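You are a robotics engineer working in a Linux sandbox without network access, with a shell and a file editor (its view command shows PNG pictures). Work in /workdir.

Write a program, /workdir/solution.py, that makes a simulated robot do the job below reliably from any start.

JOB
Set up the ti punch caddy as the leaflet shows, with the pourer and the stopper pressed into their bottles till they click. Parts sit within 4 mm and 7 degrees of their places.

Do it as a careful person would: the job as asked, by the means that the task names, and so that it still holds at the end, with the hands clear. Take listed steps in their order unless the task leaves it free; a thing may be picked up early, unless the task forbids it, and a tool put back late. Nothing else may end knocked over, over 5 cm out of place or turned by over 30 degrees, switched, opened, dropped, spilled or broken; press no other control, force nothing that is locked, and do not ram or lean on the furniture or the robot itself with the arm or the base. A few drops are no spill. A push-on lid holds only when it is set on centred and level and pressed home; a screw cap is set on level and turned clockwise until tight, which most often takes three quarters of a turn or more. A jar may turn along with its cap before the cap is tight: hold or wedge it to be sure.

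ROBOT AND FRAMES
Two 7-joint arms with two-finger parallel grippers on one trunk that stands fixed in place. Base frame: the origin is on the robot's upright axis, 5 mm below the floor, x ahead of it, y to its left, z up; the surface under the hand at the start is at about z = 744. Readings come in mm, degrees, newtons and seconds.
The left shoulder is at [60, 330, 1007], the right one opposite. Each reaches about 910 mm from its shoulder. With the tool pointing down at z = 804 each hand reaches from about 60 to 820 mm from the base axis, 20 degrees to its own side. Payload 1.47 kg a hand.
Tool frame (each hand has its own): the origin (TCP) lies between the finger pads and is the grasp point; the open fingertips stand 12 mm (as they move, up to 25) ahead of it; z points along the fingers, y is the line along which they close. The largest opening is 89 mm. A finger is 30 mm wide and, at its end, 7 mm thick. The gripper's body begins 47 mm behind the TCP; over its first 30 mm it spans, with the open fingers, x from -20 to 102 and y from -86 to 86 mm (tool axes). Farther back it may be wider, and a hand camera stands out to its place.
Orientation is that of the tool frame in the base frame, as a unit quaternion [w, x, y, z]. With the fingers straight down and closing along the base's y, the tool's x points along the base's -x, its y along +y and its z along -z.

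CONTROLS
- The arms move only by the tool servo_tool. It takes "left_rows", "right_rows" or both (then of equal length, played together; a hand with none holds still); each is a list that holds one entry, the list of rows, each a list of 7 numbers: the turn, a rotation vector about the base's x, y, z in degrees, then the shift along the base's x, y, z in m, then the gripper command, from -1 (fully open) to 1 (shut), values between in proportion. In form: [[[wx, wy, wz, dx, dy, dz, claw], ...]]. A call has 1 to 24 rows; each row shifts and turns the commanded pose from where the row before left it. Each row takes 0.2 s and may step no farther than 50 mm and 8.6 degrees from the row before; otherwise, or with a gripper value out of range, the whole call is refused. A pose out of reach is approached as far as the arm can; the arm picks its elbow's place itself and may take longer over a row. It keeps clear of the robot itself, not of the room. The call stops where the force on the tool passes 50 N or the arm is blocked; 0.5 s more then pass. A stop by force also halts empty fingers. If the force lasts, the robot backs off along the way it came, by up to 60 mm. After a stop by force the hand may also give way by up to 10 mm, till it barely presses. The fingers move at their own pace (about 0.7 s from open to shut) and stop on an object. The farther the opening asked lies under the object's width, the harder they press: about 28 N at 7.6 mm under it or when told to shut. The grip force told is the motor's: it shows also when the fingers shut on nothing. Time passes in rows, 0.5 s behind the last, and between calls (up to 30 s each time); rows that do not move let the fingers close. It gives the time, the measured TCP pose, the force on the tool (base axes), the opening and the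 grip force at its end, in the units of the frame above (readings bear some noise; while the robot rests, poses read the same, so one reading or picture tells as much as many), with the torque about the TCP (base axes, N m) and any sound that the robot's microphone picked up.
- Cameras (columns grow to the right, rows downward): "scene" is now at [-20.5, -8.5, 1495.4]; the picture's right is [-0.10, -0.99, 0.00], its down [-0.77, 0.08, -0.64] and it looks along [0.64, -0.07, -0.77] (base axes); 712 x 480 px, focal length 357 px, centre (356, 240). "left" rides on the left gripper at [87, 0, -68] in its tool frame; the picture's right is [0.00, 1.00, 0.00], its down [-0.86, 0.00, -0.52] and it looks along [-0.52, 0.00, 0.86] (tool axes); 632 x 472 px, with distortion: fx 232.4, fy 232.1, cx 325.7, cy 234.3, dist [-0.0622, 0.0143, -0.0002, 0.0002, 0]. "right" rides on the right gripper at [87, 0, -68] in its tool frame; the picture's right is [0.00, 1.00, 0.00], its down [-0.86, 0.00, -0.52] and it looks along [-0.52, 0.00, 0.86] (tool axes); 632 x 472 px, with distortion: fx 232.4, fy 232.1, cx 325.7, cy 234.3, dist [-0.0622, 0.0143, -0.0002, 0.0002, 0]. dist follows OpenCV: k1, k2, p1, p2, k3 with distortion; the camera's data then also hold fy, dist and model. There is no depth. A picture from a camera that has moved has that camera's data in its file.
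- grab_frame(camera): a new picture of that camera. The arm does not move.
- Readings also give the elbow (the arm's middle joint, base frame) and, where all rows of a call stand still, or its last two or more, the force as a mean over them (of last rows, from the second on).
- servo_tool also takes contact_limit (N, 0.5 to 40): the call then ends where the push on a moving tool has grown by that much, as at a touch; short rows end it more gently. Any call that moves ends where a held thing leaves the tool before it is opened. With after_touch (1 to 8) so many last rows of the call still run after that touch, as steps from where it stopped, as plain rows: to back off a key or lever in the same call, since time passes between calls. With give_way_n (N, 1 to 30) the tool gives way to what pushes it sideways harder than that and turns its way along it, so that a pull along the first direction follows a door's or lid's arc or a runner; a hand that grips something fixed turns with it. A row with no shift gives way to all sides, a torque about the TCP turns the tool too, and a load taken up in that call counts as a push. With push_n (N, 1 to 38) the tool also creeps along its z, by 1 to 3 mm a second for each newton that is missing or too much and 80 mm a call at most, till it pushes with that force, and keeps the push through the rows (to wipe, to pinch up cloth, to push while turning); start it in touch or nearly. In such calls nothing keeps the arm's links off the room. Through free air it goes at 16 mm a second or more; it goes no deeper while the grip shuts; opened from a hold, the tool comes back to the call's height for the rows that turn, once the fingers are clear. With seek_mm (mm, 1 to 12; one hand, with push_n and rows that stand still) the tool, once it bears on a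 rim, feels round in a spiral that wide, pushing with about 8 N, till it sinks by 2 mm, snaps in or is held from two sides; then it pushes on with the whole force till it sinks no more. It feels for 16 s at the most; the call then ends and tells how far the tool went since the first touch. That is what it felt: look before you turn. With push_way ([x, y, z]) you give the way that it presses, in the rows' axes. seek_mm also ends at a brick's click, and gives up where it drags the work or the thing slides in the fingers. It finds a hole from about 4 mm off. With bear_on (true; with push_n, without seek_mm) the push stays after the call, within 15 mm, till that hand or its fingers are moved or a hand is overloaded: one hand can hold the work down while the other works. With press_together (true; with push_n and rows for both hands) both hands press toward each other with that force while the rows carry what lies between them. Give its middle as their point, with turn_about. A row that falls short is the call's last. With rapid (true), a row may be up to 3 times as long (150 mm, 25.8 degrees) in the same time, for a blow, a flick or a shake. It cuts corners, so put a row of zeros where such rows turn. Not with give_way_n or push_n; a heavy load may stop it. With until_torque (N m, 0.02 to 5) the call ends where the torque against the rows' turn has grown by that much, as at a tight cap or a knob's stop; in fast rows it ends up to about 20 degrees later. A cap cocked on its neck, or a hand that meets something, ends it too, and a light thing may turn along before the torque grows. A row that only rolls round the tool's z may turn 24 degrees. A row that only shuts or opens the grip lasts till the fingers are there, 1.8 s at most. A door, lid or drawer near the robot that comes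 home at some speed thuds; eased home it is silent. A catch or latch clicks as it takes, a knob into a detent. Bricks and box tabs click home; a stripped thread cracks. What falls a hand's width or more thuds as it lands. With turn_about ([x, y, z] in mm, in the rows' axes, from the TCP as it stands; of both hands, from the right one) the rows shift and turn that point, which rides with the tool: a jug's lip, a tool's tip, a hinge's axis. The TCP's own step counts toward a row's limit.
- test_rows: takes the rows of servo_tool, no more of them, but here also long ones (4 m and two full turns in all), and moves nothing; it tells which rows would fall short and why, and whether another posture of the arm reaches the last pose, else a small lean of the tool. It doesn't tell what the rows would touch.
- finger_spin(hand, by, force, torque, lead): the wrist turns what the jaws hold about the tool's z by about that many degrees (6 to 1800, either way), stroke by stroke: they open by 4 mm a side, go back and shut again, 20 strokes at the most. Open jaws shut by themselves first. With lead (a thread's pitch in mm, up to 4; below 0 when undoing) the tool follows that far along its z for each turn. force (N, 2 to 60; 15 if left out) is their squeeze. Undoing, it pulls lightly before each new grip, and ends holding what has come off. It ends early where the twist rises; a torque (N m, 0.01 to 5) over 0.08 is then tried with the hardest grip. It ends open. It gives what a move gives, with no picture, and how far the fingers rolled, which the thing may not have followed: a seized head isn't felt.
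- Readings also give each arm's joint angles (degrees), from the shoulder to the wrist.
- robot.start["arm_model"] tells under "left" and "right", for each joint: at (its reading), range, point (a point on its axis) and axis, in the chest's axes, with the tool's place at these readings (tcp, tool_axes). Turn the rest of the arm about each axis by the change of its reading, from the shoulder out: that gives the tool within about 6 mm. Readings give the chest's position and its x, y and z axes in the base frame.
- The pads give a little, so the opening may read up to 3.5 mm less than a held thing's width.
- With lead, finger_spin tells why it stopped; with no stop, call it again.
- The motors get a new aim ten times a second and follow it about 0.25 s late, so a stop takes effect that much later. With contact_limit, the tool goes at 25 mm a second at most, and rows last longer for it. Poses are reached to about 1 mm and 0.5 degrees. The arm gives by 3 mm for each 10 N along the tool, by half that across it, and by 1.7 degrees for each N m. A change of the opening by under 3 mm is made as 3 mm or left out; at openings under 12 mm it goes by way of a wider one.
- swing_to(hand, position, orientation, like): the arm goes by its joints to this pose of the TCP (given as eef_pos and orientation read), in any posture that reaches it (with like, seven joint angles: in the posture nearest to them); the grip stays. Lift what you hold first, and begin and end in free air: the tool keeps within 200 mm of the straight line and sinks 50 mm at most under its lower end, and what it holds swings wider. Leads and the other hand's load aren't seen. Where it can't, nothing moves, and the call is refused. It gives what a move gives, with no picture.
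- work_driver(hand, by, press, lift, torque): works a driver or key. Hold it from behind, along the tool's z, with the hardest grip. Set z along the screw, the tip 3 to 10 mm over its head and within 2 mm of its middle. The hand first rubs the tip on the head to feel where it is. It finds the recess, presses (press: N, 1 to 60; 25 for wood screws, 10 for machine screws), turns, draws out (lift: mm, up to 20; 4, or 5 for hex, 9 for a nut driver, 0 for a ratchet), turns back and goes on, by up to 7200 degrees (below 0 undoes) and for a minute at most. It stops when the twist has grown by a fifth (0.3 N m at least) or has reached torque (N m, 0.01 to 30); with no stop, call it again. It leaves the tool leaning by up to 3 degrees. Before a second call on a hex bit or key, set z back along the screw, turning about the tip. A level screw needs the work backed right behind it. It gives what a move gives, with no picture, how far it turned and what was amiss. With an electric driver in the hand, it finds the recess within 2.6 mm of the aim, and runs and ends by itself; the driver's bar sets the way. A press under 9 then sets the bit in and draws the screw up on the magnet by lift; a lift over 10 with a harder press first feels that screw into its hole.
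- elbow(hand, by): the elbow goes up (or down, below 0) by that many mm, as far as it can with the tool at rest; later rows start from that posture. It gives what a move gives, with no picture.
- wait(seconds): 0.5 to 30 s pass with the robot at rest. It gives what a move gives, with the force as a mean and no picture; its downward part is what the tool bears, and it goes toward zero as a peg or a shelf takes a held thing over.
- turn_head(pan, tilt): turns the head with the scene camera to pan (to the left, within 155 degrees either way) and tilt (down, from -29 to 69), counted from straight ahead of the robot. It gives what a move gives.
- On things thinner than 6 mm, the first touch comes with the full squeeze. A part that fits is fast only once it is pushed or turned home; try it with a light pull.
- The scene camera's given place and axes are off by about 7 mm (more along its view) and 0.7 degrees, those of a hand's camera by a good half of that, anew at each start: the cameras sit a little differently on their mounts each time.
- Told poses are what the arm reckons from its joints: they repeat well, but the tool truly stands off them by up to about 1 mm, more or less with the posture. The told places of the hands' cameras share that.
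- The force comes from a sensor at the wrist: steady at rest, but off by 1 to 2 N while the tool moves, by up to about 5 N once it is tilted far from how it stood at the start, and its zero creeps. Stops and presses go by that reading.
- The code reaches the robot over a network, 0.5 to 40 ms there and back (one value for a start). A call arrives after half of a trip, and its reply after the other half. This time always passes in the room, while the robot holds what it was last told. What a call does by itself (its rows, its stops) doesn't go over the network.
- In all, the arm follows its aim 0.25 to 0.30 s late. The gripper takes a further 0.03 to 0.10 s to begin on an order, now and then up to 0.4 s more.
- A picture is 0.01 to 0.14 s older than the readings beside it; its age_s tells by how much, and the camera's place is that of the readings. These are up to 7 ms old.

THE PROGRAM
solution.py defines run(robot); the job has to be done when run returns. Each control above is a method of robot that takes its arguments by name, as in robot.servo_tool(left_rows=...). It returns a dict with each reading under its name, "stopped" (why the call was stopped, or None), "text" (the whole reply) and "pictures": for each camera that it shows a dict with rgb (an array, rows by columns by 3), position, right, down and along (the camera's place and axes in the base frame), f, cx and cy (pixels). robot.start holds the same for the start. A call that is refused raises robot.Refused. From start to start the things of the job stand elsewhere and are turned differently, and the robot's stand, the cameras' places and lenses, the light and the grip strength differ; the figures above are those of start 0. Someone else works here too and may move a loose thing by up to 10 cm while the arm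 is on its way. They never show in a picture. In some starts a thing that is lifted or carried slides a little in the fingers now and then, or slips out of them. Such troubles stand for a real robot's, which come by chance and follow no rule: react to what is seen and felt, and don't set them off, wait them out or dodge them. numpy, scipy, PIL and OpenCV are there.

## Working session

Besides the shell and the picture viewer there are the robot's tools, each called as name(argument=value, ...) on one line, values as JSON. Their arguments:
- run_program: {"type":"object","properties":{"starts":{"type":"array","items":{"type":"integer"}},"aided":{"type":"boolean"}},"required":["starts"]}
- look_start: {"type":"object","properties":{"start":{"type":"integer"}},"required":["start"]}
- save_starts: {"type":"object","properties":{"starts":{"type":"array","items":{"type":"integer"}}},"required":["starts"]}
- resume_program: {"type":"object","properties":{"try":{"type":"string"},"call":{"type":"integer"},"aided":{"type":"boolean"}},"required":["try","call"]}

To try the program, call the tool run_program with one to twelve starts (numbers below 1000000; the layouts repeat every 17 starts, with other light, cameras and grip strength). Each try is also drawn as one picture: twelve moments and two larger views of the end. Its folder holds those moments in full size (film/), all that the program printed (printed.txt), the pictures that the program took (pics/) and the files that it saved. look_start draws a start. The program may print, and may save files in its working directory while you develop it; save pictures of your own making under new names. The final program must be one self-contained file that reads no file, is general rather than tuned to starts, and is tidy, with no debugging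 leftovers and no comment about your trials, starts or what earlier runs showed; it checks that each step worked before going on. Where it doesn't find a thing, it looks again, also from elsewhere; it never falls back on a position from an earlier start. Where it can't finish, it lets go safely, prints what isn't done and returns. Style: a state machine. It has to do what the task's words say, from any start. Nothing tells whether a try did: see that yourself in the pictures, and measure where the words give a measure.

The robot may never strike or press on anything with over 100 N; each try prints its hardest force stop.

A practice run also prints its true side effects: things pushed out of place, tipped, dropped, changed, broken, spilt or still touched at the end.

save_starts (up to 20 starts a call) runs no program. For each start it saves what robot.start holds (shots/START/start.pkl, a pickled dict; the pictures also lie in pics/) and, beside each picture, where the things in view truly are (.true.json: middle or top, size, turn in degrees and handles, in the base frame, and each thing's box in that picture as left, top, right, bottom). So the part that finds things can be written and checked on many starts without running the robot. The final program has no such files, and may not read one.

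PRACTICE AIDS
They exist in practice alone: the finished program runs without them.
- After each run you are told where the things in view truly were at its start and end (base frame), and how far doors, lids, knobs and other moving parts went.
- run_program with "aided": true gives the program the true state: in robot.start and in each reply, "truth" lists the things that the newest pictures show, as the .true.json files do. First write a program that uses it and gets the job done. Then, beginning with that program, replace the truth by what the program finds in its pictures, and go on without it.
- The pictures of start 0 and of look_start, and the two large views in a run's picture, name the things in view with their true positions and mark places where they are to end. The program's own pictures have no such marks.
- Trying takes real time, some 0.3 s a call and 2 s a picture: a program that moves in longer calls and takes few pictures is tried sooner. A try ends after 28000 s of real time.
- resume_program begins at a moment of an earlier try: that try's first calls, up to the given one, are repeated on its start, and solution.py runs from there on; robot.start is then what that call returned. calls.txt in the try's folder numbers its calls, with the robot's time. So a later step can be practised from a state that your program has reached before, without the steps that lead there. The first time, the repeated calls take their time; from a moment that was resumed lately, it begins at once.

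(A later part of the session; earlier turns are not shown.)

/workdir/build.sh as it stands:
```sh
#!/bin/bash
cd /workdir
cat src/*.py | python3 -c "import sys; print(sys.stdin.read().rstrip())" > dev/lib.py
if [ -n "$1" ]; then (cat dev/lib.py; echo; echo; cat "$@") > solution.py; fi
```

run_program(starts=[2,3,4,5,6,7,11,12], aided=true)

```text
start 2: the program ran to its end; ended at 428 s after 275 calls; force stops 0; side effects: none; picture: runs/047_start2/film.png
truly, at the start (base frame, mm): punch caddy middle [754.0, 233.0, 749.0], turned -107.0 degrees; small rum bottle middle [716.0, 467.0, 815.0], turned -29.0 degrees; small syrup bottle middle [782.0, -97.0, 793.0], turned -103.0 degrees; serving lime middle [674.0, -85.0, 742.0], turned 31.0 degrees; small punch glass middle [586.0, 500.0, 765.0], turned -148.0 degrees; forked swizzle stick middle [567.0, 55.0, 739.0], turned -39.0 degrees; rum pourer middle [630.0, 60.0, 743.0], turned -58.0 degrees; syrup stopper middle [519.0, 64.0, 742.0], turned -88.0 degrees; drying block middle [588.0, 210.0, 745.0], turned -80.0 degrees
truly, at the end (base frame, mm): punch caddy middle [754.0, 233.0, 749.0], turned -107.0 degrees; small rum bottle middle [789.0, 349.0, 829.0], turned -107.0 degrees; small syrup bottle middle [782.0, -97.0, 793.0], turned -103.0 degrees; serving lime middle [674.0, -85.0, 742.0], turned 31.0 degrees; small punch glass middle [586.0, 500.0, 765.0], turned -148.0 degrees; forked swizzle stick middle [567.0, 55.0, 739.0], turned -39.0 degrees; rum pourer middle [917.0, 141.0, 742.0], turned 113.0 degrees; syrup stopper middle [519.0, 64.0, 742.0], turned -88.0 degrees; drying block middle [588.0, 210.0, 745.0], turned -80.0 degrees
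carry: practice rum [759. 399. 828.] 1
carry: practice pourer [764. 295. 958.] 37
plan: no way found to set the pourer
plan: no way found to set the pourer
Not done: the pourer is not in its seat; the syrup is not in its seat; the stopper is not in its seat; the lime is not in its seat; the glass is not in its seat; the stick is not in its seat.
time 428 calls 275 pics 66 cpu 143

start 3: the program ran to its end; ended at 310 s after 172 calls; force stops 0; side effects: none; picture: runs/047_start3/film.png
truly, at the start (base frame, mm): punch caddy middle [675.0, 57.0, 760.0], turned -94.0 degrees; small rum bottle middle [705.0, 321.0, 826.0], turned 154.0 degrees; small syrup bottle middle [509.0, -133.0, 804.0], turned -99.0 degrees; serving lime middle [614.0, -255.0, 754.0], turned 93.0 degrees; small punch glass middle [522.0, 252.0, 777.0], turned 145.0 degrees; forked swizzle stick middle [407.0, 151.0, 751.0], turned 11.0 degrees; rum pourer middle [755.0, -120.0, 754.0], turned 40.0 degrees; syrup stopper middle [587.0, -61.0, 753.0], turned 77.0 degrees; drying block middle [543.0, 70.0, 756.0], turned -87.0 degrees
truly, at the end (base frame, mm): punch caddy middle [675.0, 57.0, 760.0], turned -94.0 degrees; small rum bottle middle [609.0, 143.0, 767.0], turned -2.0 degrees; small syrup bottle middle [509.0, -133.0, 804.0], turned -99.0 degrees; serving lime middle [614.0, -255.0, 754.0], turned 93.0 degrees; small punch glass middle [522.0, 252.0, 777.0], turned 145.0 degrees; forked swizzle stick middle [407.0, 151.0, 751.0], turned 11.0 degrees; rum pourer middle [755.0, -120.0, 754.0], turned 40.0 degrees; syrup stopper middle [587.0, -61.0, 753.0], turned 77.0 degrees
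carry: practice rum [700. 195. 817.] 4
plan: no way found to set the rum
plan: no way found to set the rum
Not done: the rum is not in its seat; the pourer is not in its seat; the syrup is not in its seat; the stopper is not in its seat; the lime is not in its seat; the glass is not in its seat; the stick is not in its seat.
time 310 calls 172 pics 52 cpu 1092

start 4: the program ran to its end; ended at 1131 s after 775 calls; force stops 0; side effects: none; picture: runs/047_start4/film.png
truly, at the start (base frame, mm): punch caddy middle [737.0, 133.0, 751.0], turned -81.0 degrees; small rum bottle middle [479.0, 209.0, 817.0], turned 113.0 degrees; small syrup bottle middle [846.0, -127.0, 795.0], turned -90.0 degrees; serving lime middle [571.0, -98.0, 745.0], turned -67.0 degrees; small punch glass middle [547.0, 367.0, 768.0], turned -75.0 degrees; forked swizzle stick middle [445.0, 57.0, 741.0], turned -93.0 degrees; rum pourer middle [632.0, 239.0, 745.0], turned -158.0 degrees; syrup stopper middle [747.0, -162.0, 744.0], turned -127.0 degrees; drying block middle [548.0, 62.0, 747.0], turned -87.0 degrees
truly, at the end (base frame, mm): punch caddy middle [737.0, 133.0, 751.0], turned -81.0 degrees; small rum bottle middle [718.0, 253.0, 831.0], turned -81.0 degrees; small syrup bottle middle [730.0, 179.0, 813.0], turned -82.0 degrees; serving lime middle [739.0, 112.0, 778.0], turned -57.0 degrees; small punch glass middle [761.0, 31.0, 793.0], turned -105.0 degrees; forked swizzle stick middle [445.0, 57.0, 741.0], turned -93.0 degrees; rum pourer middle [718.0, 254.0, 938.0], turned -81.0 degrees; syrup stopper middle [730.0, 179.0, 875.0], turned 51.0 degrees
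carry: practice rum [619. 220. 826.] 4
carry: practice pourer [632. 222. 800.] 87
carry: practice syrup [835. -71. 826.] 0
carry: practice stopper [ 726. -112.  825.] 94
carry: practice lime [654. -27. 783.] 4
carry: the right arm did not arrive (stopped (right hand): the held thing left the tool; the commanded pose is now the measured one)
carry: practice glass [740.  61. 809.] 0
Not found: glass.
Not done: the pourer is not checked in its seat; the glass is not in its seat; the stick is not in its seat.
time 1131 calls 775 pics 163 cpu 739

start 5: the program ran to its end; ended at 1095 s after 660 calls; force stops 0; side effects: none; picture: runs/047_start5/film.png
truly, at the start (base frame, mm): punch caddy middle [742.0, 46.0, 765.0], turned -95.0 degrees; small rum bottle middle [848.0, 77.0, 831.0], turned 34.0 degrees; small syrup bottle middle [715.0, -193.0, 808.0], turned 154.0 degrees; serving lime middle [557.0, 80.0, 758.0], turned 144.0 degrees; small punch glass middle [746.0, 319.0, 781.0], turned 96.0 degrees; forked swizzle stick middle [557.0, -125.0, 754.0], turned 158.0 degrees; rum pourer middle [592.0, -262.0, 758.0], turned 100.0 degrees; syrup stopper middle [581.0, -167.0, 758.0], turned 148.0 degrees; drying block middle [632.0, 21.0, 761.0], turned -94.0 degrees
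truly, at the end (base frame, mm): punch caddy middle [742.0, 46.0, 765.0], turned -95.0 degrees; small rum bottle middle [751.0, 168.0, 845.0], turned -94.0 degrees; small syrup bottle middle [661.0, 136.0, 780.0], turned -146.0 degrees; serving lime middle [557.0, 80.0, 758.0], turned 144.0 degrees; small punch glass middle [746.0, 319.0, 781.0], turned 96.0 degrees; forked swizzle stick middle [555.0, -133.0, 753.0], turned 72.0 degrees; rum pourer middle [752.0, 169.0, 951.0], turned -94.0 degrees; syrup stopper middle [576.0, -177.0, 758.0], turned -119.0 degrees
carry: practice rum [829.  95. 848.] 1
carry: practice pourer [671. -67. 971.] 49
grasp: the fingers missed the pourer
lift: the syrup has left the grip
carry: practice syrup [741.  80. 846.] 2
plan: no way found to set the syrup
plan: no way found to set the syrup
Not done: the syrup is not in its seat; the stopper is not in its seat; the lime is not in its seat; the glass is not in its seat; the stick is not in its seat.
time 1095 calls 660 pics 155 cpu 1579

start 6: the program ran to its end; ended at 984 s after 612 calls; force stops 0; side effects: none; picture: runs/047_start6/film.png
truly, at the start (base frame, mm): punch caddy middle [637.0, 8.0, 762.0], turned -90.0 degrees; small rum bottle middle [770.0, 56.0, 828.0], turned -57.0 degrees; small syrup bottle middle [641.0, -301.0, 805.0], turned -129.0 degrees; serving lime middle [719.0, -318.0, 755.0], turned -92.0 degrees; small punch glass middle [756.0, 297.0, 778.0], turned 176.0 degrees; forked swizzle stick middle [756.0, -170.0, 751.0], turned -70.0 degrees; rum pourer middle [454.0, -74.0, 755.0], turned -123.0 degrees; syrup stopper middle [471.0, -178.0, 755.0], turned 143.0 degrees; drying block middle [543.0, 0.0, 758.0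], turned -89.0 degrees
truly, at the end (base frame, mm): punch caddy middle [637.0, 9.0, 762.0], turned -90.0 degrees; small rum bottle middle [637.0, 131.0, 842.0], turned -90.0 degrees; small syrup bottle middle [637.0, 57.0, 823.0], turned -89.0 degrees; serving lime middle [719.0, -318.0, 755.0], turned -92.0 degrees; small punch glass middle [756.0, 297.0, 778.0], turned 176.0 degrees; forked swizzle stick middle [754.0, -182.0, 751.0], turned -148.0 degrees; rum pourer middle [637.0, 132.0, 948.0], turned -87.0 degrees; syrup stopper middle [579.0, -53.0, 784.0], turned 103.0 degrees
carry: practice rum [722.  81. 811.] 1
carry: practice pourer [487. -57. 820.] 81
carry: practice syrup [ 660. -257.  810.] 0
carry: practice stopper [582. -59. 835.] 63
plan: no way found to set the stopper
plan: no way found to set the stopper
Not done: the stopper is not in its seat; the lime is not in its seat; the glass is not in its seat; the stick is not in its seat.
time 984 calls 612 pics 142 cpu 371

start 7: the program ran to its end; ended at 1134 s after 664 calls; force stops 0; side effects: none; picture: runs/047_start7/film.png
truly, at the start (base frame, mm): punch caddy middle [724.0, 57.0, 749.0], turned -85.0 degrees; small rum bottle middle [735.0, 280.0, 815.0], turned -27.0 degrees; small syrup bottle middle [620.0, -136.0, 793.0], turned -23.0 degrees; serving lime middle [742.0, -210.0, 743.0], turned 7.0 degrees; small punch glass middle [552.0, 323.0, 766.0], turned 144.0 degrees; forked swizzle stick middle [458.0, -76.0, 739.0], turned 125.0 degrees; rum pourer middle [603.0, -89.0, 743.0], turned 91.0 degrees; syrup stopper middle [581.0, 242.0, 742.0], turned 178.0 degrees; drying block middle [604.0, 32.0, 745.0], turned -95.0 degrees
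truly, at the end (base frame, mm): punch caddy middle [723.0, 57.0, 749.0], turned -84.0 degrees; small rum bottle middle [712.0, 179.0, 829.0], turned -84.0 degrees; small syrup bottle middle [800.0, 71.0, 773.0], turned -22.0 degrees; serving lime middle [742.0, -210.0, 743.0], turned 7.0 degrees; small punch glass middle [552.0, 323.0, 766.0], turned 144.0 degrees; forked swizzle stick middle [458.0, -76.0, 739.0], turned 125.0 degrees; rum pourer middle [712.0, 180.0, 936.0], turned -85.0 degrees; syrup stopper middle [581.0, 242.0, 742.0], turned 178.0 degrees
carry: practice rum [696. 255. 825.] 0
carry: practice pourer [ 630. -136.  905.] 88
carry: practice syrup [706.  36. 808.] 3
plan: no way found to set the syrup
plan: no way found to set the syrup
Not done: the syrup is not in its seat; the stopper is not in its seat; the lime is not in its seat; the glass is not in its seat; the stick is not in its seat.
time 1134 calls 664 pics 154 cpu 2705

start 11: the program ran to its end; ended at 1391 s after 957 calls; force stops 0; side effects: none; picture: runs/047_start11/film.png
truly, at the start (base frame, mm): punch caddy middle [717.0, 96.0, 752.0], turned 87.0 degrees; small rum bottle middle [483.0, 169.0, 818.0], turned -164.0 degrees; small syrup bottle middle [753.0, -214.0, 796.0], turned -58.0 degrees; serving lime middle [396.0, -238.0, 745.0], turned -105.0 degrees; small punch glass middle [605.0, 34.0, 768.0], turned -120.0 degrees; forked swizzle stick middle [625.0, -215.0, 742.0], turned 93.0 degrees; rum pourer middle [495.0, 253.0, 746.0], turned -92.0 degrees; syrup stopper middle [676.0, -189.0, 745.0], turned 168.0 degrees; drying block middle [527.0, -4.0, 748.0], turned -89.0 degrees
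truly, at the end (base frame, mm): punch caddy middle [717.0, 96.0, 752.0], turned 87.0 degrees; small rum bottle middle [711.0, -25.0, 832.0], turned 88.0 degrees; small syrup bottle middle [715.0, 48.0, 814.0], turned 88.0 degrees; serving lime middle [719.0, 117.0, 778.0], turned -111.0 degrees; small punch glass middle [723.0, 186.0, 792.0], turned -105.0 degrees; forked swizzle stick middle [724.0, 240.0, 838.0], turned 160.0 degrees; rum pourer middle [711.0, -26.0, 939.0], turned 87.0 degrees; syrup stopper middle [715.0, 48.0, 876.0], turned 112.0 degrees
carry: practice rum [598.  78. 838.] 1
carry: practice pourer [620.  68. 888.] 45
release: the pourer did not stay where it was laid
carry: practice syrup [ 740. -189.  786.] 0
carry: practice stopper [651. -93. 900.] 67
carry: practice lime [693. 117. 837.] 0
carry: practice glass [605.  31. 773.] 0
carry: practice stick [ 628. -226.  852.] 79
The caddy is set up.
time 1391 calls 957 pics 183 cpu 267

start 12: the program ran to its end; ended at 399 s after 244 calls; force stops 0; side effects: none; picture: runs/047_start12/film.png
truly, at the start (base frame, mm): punch caddy middle [654.0, 172.0, 760.0], turned -81.0 degrees; small rum bottle middle [684.0, 397.0, 826.0], turned 19.0 degrees; small syrup bottle middle [812.0, 42.0, 804.0], turned 33.0 degrees; serving lime middle [742.0, -93.0, 754.0], turned -59.0 degrees; small punch glass middle [361.0, 397.0, 777.0], turned -12.0 degrees; forked swizzle stick middle [468.0, 273.0, 750.0], turned 27.0 degrees; rum pourer middle [499.0, -17.0, 754.0], turned 88.0 degrees; syrup stopper middle [777.0, 266.0, 753.0], turned 68.0 degrees; drying block middle [523.0, 96.0, 756.0], turned -67.0 degrees
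truly, at the end (base frame, mm): punch caddy middle [654.0, 172.0, 760.0], turned -81.0 degrees; small rum bottle middle [634.0, 292.0, 840.0], turned -80.0 degrees; small syrup bottle middle [812.0, 42.0, 804.0], turned 33.0 degrees; serving lime middle [742.0, -93.0, 754.0], turned -59.0 degrees; small punch glass middle [361.0, 397.0, 777.0], turned -12.0 degrees; forked swizzle stick middle [400.0, 468.0, 749.0], turned 175.0 degrees; rum pourer middle [516.0, 23.0, 772.0], turned 48.0 degrees; syrup stopper middle [777.0, 266.0, 753.0], turned 68.0 degrees
carry: practice rum [644. 307. 811.] 1
carry: practice pourer [492.   5. 824.] 88
Not found: pourer.
Not done: the pourer is not in its seat; the syrup is not in its seat; the stopper is not in its seat; the lime is not in its seat; the glass is not in its seat; the stick is not in its seat.
time 399 calls 244 pics 60 cpu 409
```

```bash
cd /workdir && ls && ./build.sh && cp dev/lib.py solution.py && wc -l src/*.py && ls runs 2>/dev/null | tail; ls
```

```text
L
N
T
build.sh
dev
pics
runs
shots
solution.py
src
start0
   102 src/10_base.py
    81 src/20_kin.py
   188 src/30_shapes.py
   224 src/35_things.py
   180 src/40_view.py
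   400 src/50_scene.py
   402 src/60_plan.py
   170 src/70_arm.py
   349 src/80_job.py
  2096 total
046_start530
046_start531
047_start11
047_start12
047_start2
047_start3
047_start4
047_start5
047_start6
047_start7
L
N
T
build.sh
dev
pics
runs
shots
solution.py
src
start0
```

```bash
cd /workdir && cat src/10_base.py src/20_kin.py src/30_shapes.py src/35_things.py
```

```text
"""Sets up the ti punch caddy: rum, pourer, syrup, stopper, lime, glass and swizzle stick, in that order.

The hands' cameras find each thing by its colours and measure it by its edges (View, Scene). A planner
picks a hand, a grip and a free route for each part, with a stop on the table where it needs a second
grip (Space, Planner). A state machine takes each part, measures it in the fingers, feels it into its
seat, measures it there, corrects it if need be, and presses the two plugs till they click (Job).
"""

import itertools
from collections import Counter
from copy import copy
from dataclasses import dataclass, replace
from enum import Enum, auto
from functools import cached_property, lru_cache, reduce

import cv2
import numpy as np
from scipy.spatial import cKDTree
from scipy.spatial.transform import Rotation

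HANDS = ("left", "right")
UP = np.array([0.0, 0.0, 1.0])


# ---------------------------------------------------------------- geometry
# Lengths are in mm and angles in degrees. A pose is a 4 x 4 matrix.

def unit(v):
    v = np.asarray(v, float)
    return v / np.maximum(np.linalg.norm(v, axis=-1, keepdims=True), 1e-12)


def dot(a, b):
    return (a * b).sum(-1)


def wrap(angle, period=360.0):
    return (angle + period / 2) % period - period / 2


def shift(x=0.0, y=0.0, z=0.0):
    T = np.eye(4)
    T[:3, 3] = x, y, z
    return T


def turn(axis, angle):
    """The pose (or poses, for an array of angles) turned about "x", "y" or "z"."""
    a = np.radians(angle)
    i, j = {"x": (1, 2), "y": (2, 0), "z": (0, 1)}[axis]
    T = np.zeros(np.shape(a) + (4, 4)) + np.eye(4)
    T[..., i, i] = T[..., j, j] = np.cos(a)
    T[..., j, i] = np.sin(a)
    T[..., i, j] = -np.sin(a)
    return T


def inv(T):
    return np.linalg.inv(T)


def apply(T, points):
    return np.asarray(points, float) @ T[:3, :3].T + T[:3, 3]


def nudged(T, step):
    """T shifted by step[:3] and turned about its own origin by step[3:], in outer axes."""
    out = T.copy()
    out[:3, :3] = cv2.Rodrigues(np.radians(np.asarray(step[3:], float)))[0] @ T[:3, :3]
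    out[:3, 3] += step[:3]
    return out


def difference(A, B):
    """The step for which nudged(A, step) is B."""
    spin = Rotation.from_matrix(B[:3, :3] @ A[:3, :3].T).as_rotvec(degrees=True)
    return np.r_[B[:3, 3] - A[:3, 3], spin]


def heading(v):
    return float(np.degrees(np.arctan2(v[1], v[0])))


def lean(T):
    """How far the z axis of a pose is from upright."""
    return np.degrees(np.arccos(np.clip(T[..., 2, 2], -1, 1)))


def pointing(azimuth, tilt):
    """Tool attitude: fingers `tilt` from straight down toward `azimuth`, camera on top."""
    return turn("z", azimuth) @ turn("y", -tilt) @ turn("x", 180)


def ring(radius, z, count, x=0.0):
    a = np.arange(count) * 2 * np.pi / count
    return np.c_[x + radius * np.cos(a), radius * np.sin(a), np.full(count, float(z))]


def line(a, b, count, trim=0.0):
    return np.asarray(a, float) + np.linspace(trim, 1 - trim, count)[:, None] * np.subtract(b, a)


# -------------------------------------------------------------- kinematics

class Kinematics:
    """One arm. With all joints at zero it points straight up from its shoulder."""

    LINKS = np.array([[0, 0, 0], [0, 0, 0], [0, 0, 293], [52.5, 0, 0],
                      [-77.5, 0, 342.5], [0, 0, 0], [-76, 0, 97]])
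    TOOL = shift(z=149.8) @ turn("z", 180)

    def __init__(self, model, chest):
        self.shoulder = np.add(chest, model["point"][0])
        self.signs = np.where(np.arange(7) % 2, 1.0, np.sign(model["axis"][0][2]))
        self.low, self.high = np.array(model["range"], float).T

    def frames(self, q):
        """Poses of the seven links and the tool, for postures q of shape (..., 7)."""
        q = np.asarray(q, float) * self.signs
        T, out = shift(*self.shoulder), []
        for k, link in enumerate(self.LINKS):
            T = T @ shift(*link) @ turn("zy"[k % 2], q[..., k])
            out.append(T)
        return np.stack(out + [T @ self.TOOL], axis=-3)

    def tool(self, q):
        return self.frames(q)[..., 7, :, :]

    def slack(self, q):
        """Degrees left to the nearest joint stop."""
        return np.minimum(q - self.low, self.high - q).min(-1)

    def postures(self, T):
        """The elbow-up postures that put the tool at T, and how awkward each is."""
        upper, fore = self.LINKS[2] + self.LINKS[3], self.LINKS[4]
        a, b = np.linalg.norm(upper), np.linalg.norm(fore)
        rake_a, rake_b = np.arctan2(upper[0], upper[2]), np.arctan2(-fore[0], fore[2])
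        q7 = np.tile(np.arange(-168.0, 169.0, 1.5), 2)
        side = np.repeat([1.0, -1.0], len(q7) // 2)
        F6 = T @ inv(self.TOOL) @ turn("z", -q7) @ shift(*-self.LINKS[6])
        span = F6[:, :3, 3] - self.shoulder
        d = np.linalg.norm(span, axis=1)
        with np.errstate(invalid="ignore", divide="ignore"):
            q4 = np.arccos((d * d - a * a - b * b) / (2 * a * b)) + rake_a + rake_b
            cone = np.arccos((d * d + b * b - a * a) / (2 * d * b)) + rake_b
            u, v = dot(span, F6[:, :3, 2]) / d, -dot(span, F6[:, :3, 0]) / d
            q6 = np.arctan2(v, u) + side * np.arccos(np.cos(cone) / np.hypot(u, v))
        ok = np.isfinite(q4 + q6)
        q4, q6, q7, span = np.degrees(q4[ok]), wrap(np.degrees(q6[ok])), q7[ok], span[ok]
        F5 = (F6[ok] @ turn("y", -q6))[:, :3, :3]
        forearm = F5[:, :, 2]
        hinge = unit(np.cross(span, forearm))
        q5 = np.arctan2(dot(hinge, F5[:, :, 0]), dot(hinge, F5[:, :, 1]))
        F4 = np.stack([np.cross(hinge, forearm), hinge, forearm], axis=2)
        F3 = F4 @ turn("y", -q4)[:, :3, :3]
        s = np.where(F3[:, 2, 0] <= 0, 1.0, -1.0)
        q1 = np.arctan2(s * F3[:, 1, 2], s * F3[:, 0, 2])
        q2 = s * np.arccos(np.clip(F3[:, 2, 2], -1, 1))
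        q3 = np.arctan2(s * F3[:, 2, 1], -s * F3[:, 2, 0])
        q = np.c_[np.degrees([q1, q2, q3]).T, q4, np.degrees(q5), q6, q7] * self.signs
        swivel = np.degrees(np.arccos(np.clip(dot(hinge, unit(np.cross(UP, span))), -1, 1)))
        slack = self.slack(q)
        awkward = ((swivel / 45) ** 2 + (q[:, 4] / 130) ** 2 + (q7 / 150) ** 2
                   + (np.maximum(25 - slack, 0) / 12) ** 2 + (np.maximum(50 - q4, 0) / 15) ** 2)
        ok = (slack > 6) & (swivel < 75) & (q4 < 158) & (q6 < 135)
        return q[ok], awkward[ok]

    def settle(self, q, T):
        """The posture nearest to q that puts the tool at T, or None."""
        q = np.array(q, float)
        scale = np.array([1, 1, 1, 4, 4, 4.0])
        for _ in range(30):
            F = self.frames(q)
            error = difference(F[7], T) * scale
            if np.abs(error).max() < 0.1:
                return q if self.slack(q) > 3 else None
            axes = np.array([F[k, :3, 2 - k % 2] for k in range(7)]) * self.signs[:, None]
            J = (np.c_[np.radians(np.cross(axes, F[7, :3, 3] - F[:7, :3, 3])), axes] * scale).T
            step = J.T @ np.linalg.solve(J @ J.T + 0.003 * np.eye(6), error)
            q += step * min(1.0, 12 / np.abs(step).max())
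        return None


# ------------------------------------------------------------------ shapes

def box(x, y, z):
    """A solid for gap(): centre, half sizes, and the rounding of its upright edges."""
    limits = np.sort([x, y, z])
    return np.r_[limits.mean(1), np.ptp(limits, axis=1) / 2, 0]


def cylinder(radius, z):
    return np.r_[box((-radius, radius), (-radius, radius), z)[:6], radius]


def corners(solid):
    if solid[6]:
        return np.vstack([ring(solid[6], solid[2] + s * solid[5], 12) for s in (-1, 1)])
    return solid[:3] + solid[3:6] * np.array(list(itertools.product((-1, 1), repeat=3)))


def gap(solids, points):
    """Distance from each point to each solid; negative inside."""
    d = np.abs(points[:, None] - solids[:, :3]) - solids[:, 3:6]
    x, y, z = d[..., 0] + solids[:, 6], d[..., 1] + solids[:, 6], d[..., 2]

    def outside(a, b):
        return np.hypot(np.maximum(a, 0), np.maximum(b, 0)) + np.minimum(np.maximum(a, b), 0)

    return outside(outside(x, y) - solids[:, 6], z)


def straight_edge(a, b, count):
    return np.c_[line(a, b, count, 0.08), np.tile(unit(np.subtract(b, a)), (count, 1))]


def round_edge(radius, z, count, x=0.0):
    return np.c_[ring(radius, z, count, x), np.cross(UP, ring(1, 0, count))]


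def spokes(axis, count):
    u = unit(np.cross([0.1, 1, 0], axis))
    return ring(1, 0, count)[:, :2] @ [u, np.cross(axis, u)]


class Cone:
    """A round piece from a to b, each a point or a height on the z axis; weight is that of its flanks in a fit."""

    def __init__(self, a, b, radius_a, radius_b=None, weight=1):
        self.weight = weight
        self.a, self.b = (np.array(p, float) if np.ndim(p) else p * UP for p in (a, b))
        self.radii = radius_a, radius_a if radius_b is None else radius_b
        self.length, self.axis = np.linalg.norm(self.b - self.a), unit(self.b - self.a)
        self.spokes = spokes(self.axis, 24 if radius_a > 5 else 8)
        self.hull = np.vstack([self.section(0), self.section(1)])

    def section(self, t):
        return self.a + t * (self.b - self.a) + np.interp(t, (0, 1), self.radii) * self.spokes

    def surface(self):
        pitch, skip = (12, 1) if self.radii[0] > 15 else (5, 2)
        steps = np.linspace(0, 1, 2 + int(self.length / pitch))
        return np.vstack([self.section(t)[::skip] for t in steps])

    def edges(self, eye):
        """Both end rims, and the two flanks as they are seen from the eye."""
        (ra, rb), height = self.radii, dot(eye - self.a, self.axis)
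        toward = eye - self.a - height * self.axis
        c = (ra + (rb - ra) * height / self.length) / (np.linalg.norm(toward) + 1e-9)
        found = [np.c_[self.hull, np.tile(np.cross(self.axis, self.spokes), (2, 1))]]
        for side in (-1, 1) if abs(c) < 1 else ():
            out = c * unit(toward) + side * np.sqrt(1 - c * c) * np.cross(self.axis, unit(toward))
            found.append(straight_edge(self.a + ra * out, self.b + rb * out,
                                       int(2 * self.weight * self.length ** 0.6)))
        return np.vstack(found)


class Dome(Cone):
    """Half an ellipsoid on its flat side."""

    def __init__(self, radius, height):
        super().__init__(0, height, radius)
        self.scale = np.array([radius, radius, height])
        self.hull = np.vstack([ring(np.cos(a), np.sin(a), 24) for a in np.linspace(0, 1.4, 7)]) * self.scale

    def surface(self):
        return self.hull

    def edges(self, eye):
        eye = eye / self.scale
        around = spokes(unit(eye), 48)
        points = (eye / dot(eye, eye) + np.sqrt(abs(1 - 1 / dot(eye, eye))) * around) * self.scale
        outline = np.c_[points, unit(np.cross(eye, around) * self.scale)]
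        return np.vstack([outline[points[:, 2] > 0], round_edge(self.scale[0], 0, 48)])


class Slab:
    """A board `length` long in x, with its top face from a to b (each y, z)."""

    def __init__(self, length, a, b, depth, pitch):
        self.top = np.array([(-length / 2, *a), (length / 2, *a), (length / 2, *b), (-length / 2, *b)])
        self.hull = np.vstack([self.top, self.top - depth * UP])
        self.depth, self.pitch = depth, pitch

    def sides(self):
        for a, b in zip(self.top, np.roll(self.top, -1, axis=0)):
            yield a, b, 2 + int(np.linalg.norm(b - a) / self.pitch)

    def surface(self):
        (a, b, n), (_, c, m), _, _ = self.sides()
        face = line(a, b, n // 2)[:, None] + line(0 * b, c - b, m // 2)
        rim = np.vstack([line(*side) for side in self.sides()])
        drops = np.linspace(0, self.depth, round(1.2 + self.depth / 12))
        return np.vstack([face.reshape(-1, 3)] + [rim - drop * UP for drop in drops])

    def edges(self, eye):
        return np.vstack([straight_edge(*side) for side in self.sides()])


class Shape:
    """A thing made of convex pieces, true to `slack` mm, with further edges marked on it and perhaps one colour."""

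    def __init__(self, pieces, marks=(), colour=None, slack=0.5):
        self.pieces, self.marks, self.colour, self.slack = pieces, list(marks), colour, slack

    @cached_property
    def cloud(self):
        return np.vstack([piece.surface() for piece in self.pieces])

    @cached_property
    def solids(self):
        return np.array([box(*zip(p.hull.min(0), p.hull.max(0))) if p.b[:2].any()
                         else cylinder(max(p.radii), (p.a[2], p.b[2])) for p in self.pieces])

    def edges(self, eye):
        """Rows of point and direction: the marks, and the outline as seen from the eye."""
        along = unit(-eye)
        right = unit(np.cross(along, [0.3, 0.5, 0.8]))
        axes = np.c_[right, np.cross(along, right), along]

        def flat(points):
            p = (points - eye) @ axes
            return (p[:, :2] * np.linalg.norm(eye) / np.maximum(p[:, 2:], 1)).astype(np.float32)

        hulls = [cv2.convexHull(flat(piece.hull)) for piece in self.pieces]
        found = list(self.marks)
        for piece, hull in zip(self.pieces, hulls):
            back = ((piece.hull - eye) @ along).max() + 1
            found = [mark[[depth < back or cv2.pointPolygonTest(hull, p, False) < 0 for depth, p in
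                           zip((mark[:, :3] - eye) @ along, flat(mark[:, :3]).tolist())]] for mark in found]
        for piece, own in zip(self.pieces, hulls):
            edge = piece.edges(eye)
            found.append(edge[[all(cv2.pointPolygonTest(hull, p, True) < (0.05 if hull is own else 0.2)
                                   for hull in hulls) or isinstance(piece, Slab)
                               for p in flat(edge[:, :3]).tolist()]])
        return np.vstack(found)


def fingertip(width):
    """How far the fingertips stand ahead of the TCP at that opening."""
    return np.interp(width, (15, 25, 40, 50, 60, 70, 80, 89),
                     (24.5, 24.4, 23.6, 22.4, 20.7, 18.3, 15.2, 11.7))


@lru_cache(64)
def gripper(width):
    """The hand's solids in the tool frame; the first four are the fingers."""
    tip, y = fingertip(width), width / 2
    steps = ((15.5, y, y + 7, 0, 15), (15.5, y, y + 14, 15, 48), (18, y + 3, y + 24, 42, 62),
             (16, 14, 54 + 0.36 * width, 60, 95))
    solids = [box((-x, x), (s * inner, s * outer), (tip - back, tip - front))
              for x, inner, outer, front, back in steps for s in (-1, 1)]
    return np.array(solids + [
        box((-24, 27), (-54, 54), (-80, -47)), box((-38, 38), (-54, 54), (-175, -80)),
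        box((-55, -30), (-18, 18), (-118, -80)), box((68, 108), (-22, 22), (-104, -61)),
        box((35, 90), (-20, 20), (-128, -92))])


def finger_edges(width):
    """The edges of the hand that its own camera sees."""
    tip, edges = fingertip(width), [straight_edge((27.1, -20, -47), (27.1, 20, -47), 14)]
    for s in (-1, 1):
        y = s * (width / 2 + 0.1)
        outer = s * (width / 2 + 7.05)
        edges += [straight_edge((-9, y, tip), (9, y, tip), 10),
                  straight_edge((-14.9, y, tip - 9), (-14.9, y, tip - 37), 14),
                  straight_edge((15.7, y + 3 * s, tip - 1.3), (15.7, y + 6 * s, tip - 1.3), 4),
                  straight_edge((15.7, outer, tip - 3), (15.7, outer, tip - 15), 8)]
    return Shape([], edges)


# ------------------------------------------------------------------ things

@dataclass(eq=False)
class Kind:
    """What is known of a thing beforehand, in its own frame."""
    shape: Shape
    probes: list                    # (colour, points); the first does not depend on its turn
    pitch: tuple                    # steps of the search for it, in mm and degrees
    rests: tuple = (np.eye(4),)     # the ways it can rest on the table
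    look: Shape = None              # what shows in pictures, where that is not its shape
    label: tuple = None             # the radius and the weights of its label
    fallen: "Kind" = None           # its probes and look when it lies, where those differ

    def seen(self, pose):
        return self.fallen if self.fallen and lean(pose) > 45 else self

    @property
    def tall(self):
        return self.shape.cloud[:, 2].max() > 100

    def rests_like(self, pose):
        """The rests that lean about like the pose, the likest first."""
        rests = sorted(self.rests, key=lambda rest: -dot(rest[2, :3], pose[2, :3]))
        return [rest for rest in rests if abs(lean(rest) - lean(rests[0])) < 9]

    @property
    def props(self):
        """The ways in which a tall thing may lie with one end on something else."""
        return [turn("y", angle) @ self.rests[-1] for angle in (-19, -13, -7, 7, 13, 19)] if self.tall else []

    def resting(self, rest):
        return shift(z=-apply(rest, self.shape.cloud)[:, 2].min()) @ rest


@dataclass(eq=False)
class Thing:
    kind: Kind
    pose: np.ndarray

    @property
    def cloud(self):
        return apply(self.pose, self.kind.shape.cloud)


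def spine(low, high, count=4):
    return line(low * UP, high * UP, count)


def border(x, y, z, count=8):
    ends = [line((s * x, -y / 2, z), (s * x, y / 2, z), 3) for s in (-1, 1)]
    return np.vstack(ends + [line((-x, s * y, z), (x, s * y, z), count) for s in (-1, 1)])


def board(length, depth, height, holes=()):
    return Shape([Slab(length, (-depth / 2, height), (depth / 2, height), height, 6)],
                 [round_edge(r, height - 0.5, int(8 + r), x) for x, r in holes])


def bottle(radius, shoulder, neck_radius, neck, top, level, liquid, label):
    body = Shape([Cone(0, shoulder, radius), Cone(shoulder, neck, radius, neck_radius), Cone(neck, top, neck_radius)])
    foil = Cone(neck, top - 4, neck_radius)
    beside = [("table", spine(10, neck, 5) + (0, side * (radius + 13), 0)) for side in (-1, 1)]
    fallen = Kind(
        body,
        [("not table", ring(10, level / 2, 4)), ("warm", spine(10, level - 5, 8)), ("warm", spine(neck + 4, top - 8)),
         ("not warm", spine(-22, top + 16, 2)), *beside],
        (8, 10), look=Shape([Cone(6, level, radius - 3.8), foil], colour="warm", slack=1))
    marks = [round_edge(radius - 3.8, level, 48), round_edge(neck_radius, top - 4, 24),
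             round_edge(neck_radius - 0.2, top, 12)]
    return Kind(
        body,
        [(liquid, ring(radius - 8, level, 8)), ("foil", spine(neck - 6, neck + 8)),
         ("not table", spine(top - 8, top, 2)), ("table", ring(radius + 16, level, 12))],
        (8, 360), (np.eye(4), LYING @ shift(z=-level / 2)), Shape([foil], marks), (radius + 0.2, label), fallen)


def glass():
    """Its gilt band shows as a dull ring while it stands, and as a bright arch when it lies."""
    body, arch = Shape([Cone(0, 70, 21, 28)]), ring(27.7, 66.5, 24)[9:16]
    band = [round_edge(28, 70, 48), round_edge(27.25, 62.8, 32)]
    fallen = Kind(
        body,
        [("gilt", arch[2:5]), ("gilt", arch), ("haze", spine(20, 45)), ("not haze", spine(100, 130))],
        (4, 15), look=Shape(body.pieces, [edge[edge[:, 0] < -7] for edge in band], slack=1))
    return Kind(
        body,
        [("rim", ring(27.5, 67, 12)), ("rim", ring(27.5, 67, 30)),
         ("not rim", np.vstack([ring(17, 67, 8), ring(38, 67, 12)])), ("table", ring(14, 50, 6))],
        (4, 360), (np.eye(4), turn("y", 84.3) @ shift(z=-68)), Shape([], band), fallen=fallen)


def page(across, heights):
    return np.vstack([line((-across, 0.56 * z - 97, z), (across, 0.56 * z - 97, z), 6) for z in heights])


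LYING = turn("y", 90)
SEATS = {"rum": -121.9, "syrup": -47.8, "lime": 20.9, "glass": 89.4, "stick": 145}      # along the caddy
BORES = {"rum": 26.85, "syrup": 22.1, "glass": 23.4, "stick": 3.95}                     # radii of the deep seats
BEND, SPOUT = (-1.7, 0, 43), (-12.1, 0, 60)
PRONGS = ring(14.8, 191.4, 5)

# A label spans LABEL_ARC to either side of its bottle's -y. It is told from the glass by the tones
# at some heights, weighted as here: on the label their sum is positive.
LABEL_ARC = 70
RUM_LABEL = dict.fromkeys((39, 43), (-1.15, -0.2, -1.25)) | dict.fromkeys((49, 52), (-0.25, -0.05, 1.45))
SYRUP_LABEL = dict.fromkeys((44, 61), (0.2, -2.15, 1.25)) | {71: (-1.25, 1.8, -1.65)}

KINDS = {
    "caddy": Kind(
        board(336, 90, 36, [(SEATS[name], radius) for name, radius in BORES.items()]),
        [("walnut", ring(30, 36, 6)), ("walnut", border(160, 37, 36)), ("table", border(186, 66, 0)),
         ("hollow", np.vstack([ring(17, 36, 8, SEATS[name]) for name in ("rum", "syrup", "glass")]))],
        (14, 10)),
    "leaflet": Kind(
        Shape([Slab(420, (0.56 * z - 97, z), (0.56 * z - 60, z + 66), 2, 15) for z in range(1, 200, 66)]
              + [Slab(420, (-97, 2), (97, 2), 2, 30), Slab(260, (15, 200), (97, 2), 2, 30)]),
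        [("paper", ring(30, 170, 4)), ("paper", page(200, (10, 90, 170, 255))),
         ("not paper", np.vstack([page(200, (-18, 283)), page(228, (40, 130, 220))[[0, 5, 6, 11, 12, 17]]]))],
        (25, 10), look=Shape([Slab(420, (-97, 2), (51, 265), 2, 15)])),
    "block": Kind(
        board(180, 52, 29),
        [("pale", ring(16, 29, 6)), ("pale", border(85, 21, 29)), ("not pale", border(106, 42, 15))],
        (8, 10)),
    "rum": bottle(26, 108, 12.6, 140, 170, 97.6, "amber", RUM_LABEL),
    "syrup": bottle(21, 75, 11.3, 102.5, 125, 69.8, "ruby", SYRUP_LABEL),
    "lime": Kind(
        Shape([Dome(25.4, 24)], colour="lime", slack=2),
        [("lime", ring(18, 6, 8)), ("not lime", ring(34, 6, 8))],
        (8, 360)),
    "stopper": Kind(
        Shape([Cone(-14.5, -13, 5, 6), Cone(-13, 0, 6), Cone(0, 12.5, 11.9), Cone(12.5, 14, 11.9, 10.5)]),
        [("red", spine(6, 8, 2)), ("red", ring(8, 8, 6)), ("cork", spine(-13, -8, 3))],
        (5, 20), tuple(turn("y", a) @ shift(z=-7) for a in (90, 180))),
    "pourer": Kind(
        Shape([Cone(-17.6, -15.5, 5.6, 6.9), Cone(-15.5, 0, 6.9), Cone(0, 12, 12.75), Cone(12, 16.5, 12.3, 4),
               Cone(16.5, 38, 4.1, 3.55), Cone(38, BEND, 3.55, 3.35), Cone(BEND, SPOUT, 3.35, 2.3, 3)]),
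        [("black", ring(7, 5, 4)), ("black", np.vstack([ring(9, 5, 6), spine(-16, -8)])),
         ("steel", np.vstack([spine(22, 42), line(BEND, SPOUT, 4, 0.15)])),
         ("not black", np.vstack([ring(21, 5, 8), ring(8, 28, 4), spine(-30, -26, 2)]))],
        (5, 8), tuple(LYING @ turn("z", a) @ shift(z=-5) for a in (148, -148))),
    "stick": Kind(
        Shape([Cone(0, 4, 2.2, 3.6), Cone(4, 185.5, 3.6)] + [Cone(185.5, p, 1.75, weight=1.5) for p in PRONGS]),
        [("pale", spine(90, 94, 2)), ("pale", spine(20, 180, 9)), ("cork", ring(9, 189, 5)),
         ("cork", spine(3, 8, 2)), ("not cork", spine(-9, -5, 2)),
         ("not cork", np.vstack([ring(14, z, 4)[1::2] for z in (10, 60, 110, 160)]))],
        (5, 4), (turn("y", 86.6) @ shift(z=-92), turn("y", 87.4) @ turn("z", 36) @ shift(z=-92))),
    "glass": glass(),
}


@dataclass
class Part:
    """Where a part belongs, and how it can be held.

    A hold is the tool's tilt from the part's axis, a height on that axis, and how far that point
    lies from the fingertips and from the pads' lower side. A pinch only serves to move a lying
    part to a better spot: it is a height on the axis, the width there, and the jaws' skew.
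    """
    base: str                       # the thing that takes it
    seat: np.ndarray                # its pose in that thing's frame
    depth: float                    # how far it goes in
    entered: float                  # the height over its seat below which it may be let go
    period: int                     # the turn after which it looks the same; 0 if it is round
    width: float                    # at a hold
    holds: list
    pinches: tuple = ()
    cap: float = 0                  # the height at which it is pressed home, if it has to be
    twists: tuple = ()              # its holds once it is seated, where those differ
    belly: tuple = None             # the width and the holds once it has fallen, where those differ
    soft: bool = False

    @property
    def shallow(self):
        """Whether its height does not tell if it is in its seat or on the rim."""
        return self.depth < self.entered


def neck_holds(z, half):
    shares = (0, 1, 2), (15, 0.9, 1.5), (30, 0.85, 1.1), (45, 0.85, 0.85), (60, 1.1, 0.85), (75, 1.3, 0.9)
    return [(tilt, z, half * tip, min(half * side, 15)) for tilt, tip, side in shares]


def belly_holds(z):
    return [(tilt, z, 12, 15) for tilt in (45, 60, 75, 90)]


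def collar_holds(z):
    return [(90, z, 9, 8), (75, z, 5.5, 13), (60, z, 6, 22), (45, z, 6, 23), (25, z, 4, 10), (0, z, 5, 15)]


PARTS = {
    "rum": Part("caddy", shift(SEATS["rum"], 0, 14), 24, 10, 360, 24.6, neck_holds(158, 12),
                belly=(52, belly_holds(75))),
    "pourer": Part("rum", shift(z=170), 18, 13.5, 360, 25.6, collar_holds(6),
                   [(6, 25.6, 0), (6, 28, 25), (-10, 13.8, 0), (30, 6.4, 0)], 15,
                   [(0, 6, 3.5, 15), (15, 6, 3, 10), (30, 7, 4, 8), (45, 7, 4, 6), (90, 6, 9, 3.5)]),
    "syrup": Part("caddy", shift(SEATS["syrup"], 0, 18), 20, 9, 360, 22.2, neck_holds(116, 9),
                  belly=(42, belly_holds(53))),
    "stopper": Part("syrup", shift(z=125), 15, 11, 0, 23.6, collar_holds(7),
                    [(8, 23.6, 0), (-9, 12, 0), (7, 27, 30), (7, 26.5, 45),
                     (1.3, 32, 60), (0.7, 32, 70), (0.2, 30.5, 80), (0, 29, 90)], 14),
    "lime": Part("caddy", shift(SEATS["lime"], 0, 33), 5, 9, 0, 51,
                 [(0, 6, 3, 15), (15, 7.5, 3, 8), (30, 8.5, 4, 6), (45, 9.2, 5, 5), (60, 8.6, 6, 4)], soft=True),
    "glass": Part("caddy", shift(SEATS["glass"], 0, 24), 14, 7, 0, 56,
                  [(tilt, 68, 16, 15) for tilt in range(0, 61, 15)] + [(75, 54, 14, 15), (90, 50, 14, 15)]),
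    "stick": Part("caddy", shift(SEATS["stick"], 0, 7), 31, 15, 72, 7,
                  [(90, 125, 6.5, 15), (90, 100, 5, 15), (75, 145, 5.5, 19), (60, 150, 5.5, 23)],
                  [(height, 7, 0) for height in (162, 150, 110, 70, 25)]),
}

# From where a seated part is measured: the height looked at, the camera's distance and elevation,
# its best bearings in the part's frame, and the least number of such views.
AROUND = range(0, 360, 30)
SIGHTS = {
    "rum": (90, 180, 42, (-25, -155), 1),
    "pourer": (25, 105, 42, (150, 210, 180, 300, 330), 2),
    "syrup": (60, 160, 42, (-25, -155), 1),
    "stopper": (5, 130, 55, AROUND, 0),
    "lime": (10, 150, 45, AROUND, 2),
    "glass": (55, 170, 62, AROUND, 0),
    "stick": (175, 120, 55, AROUND, 1),
}
```

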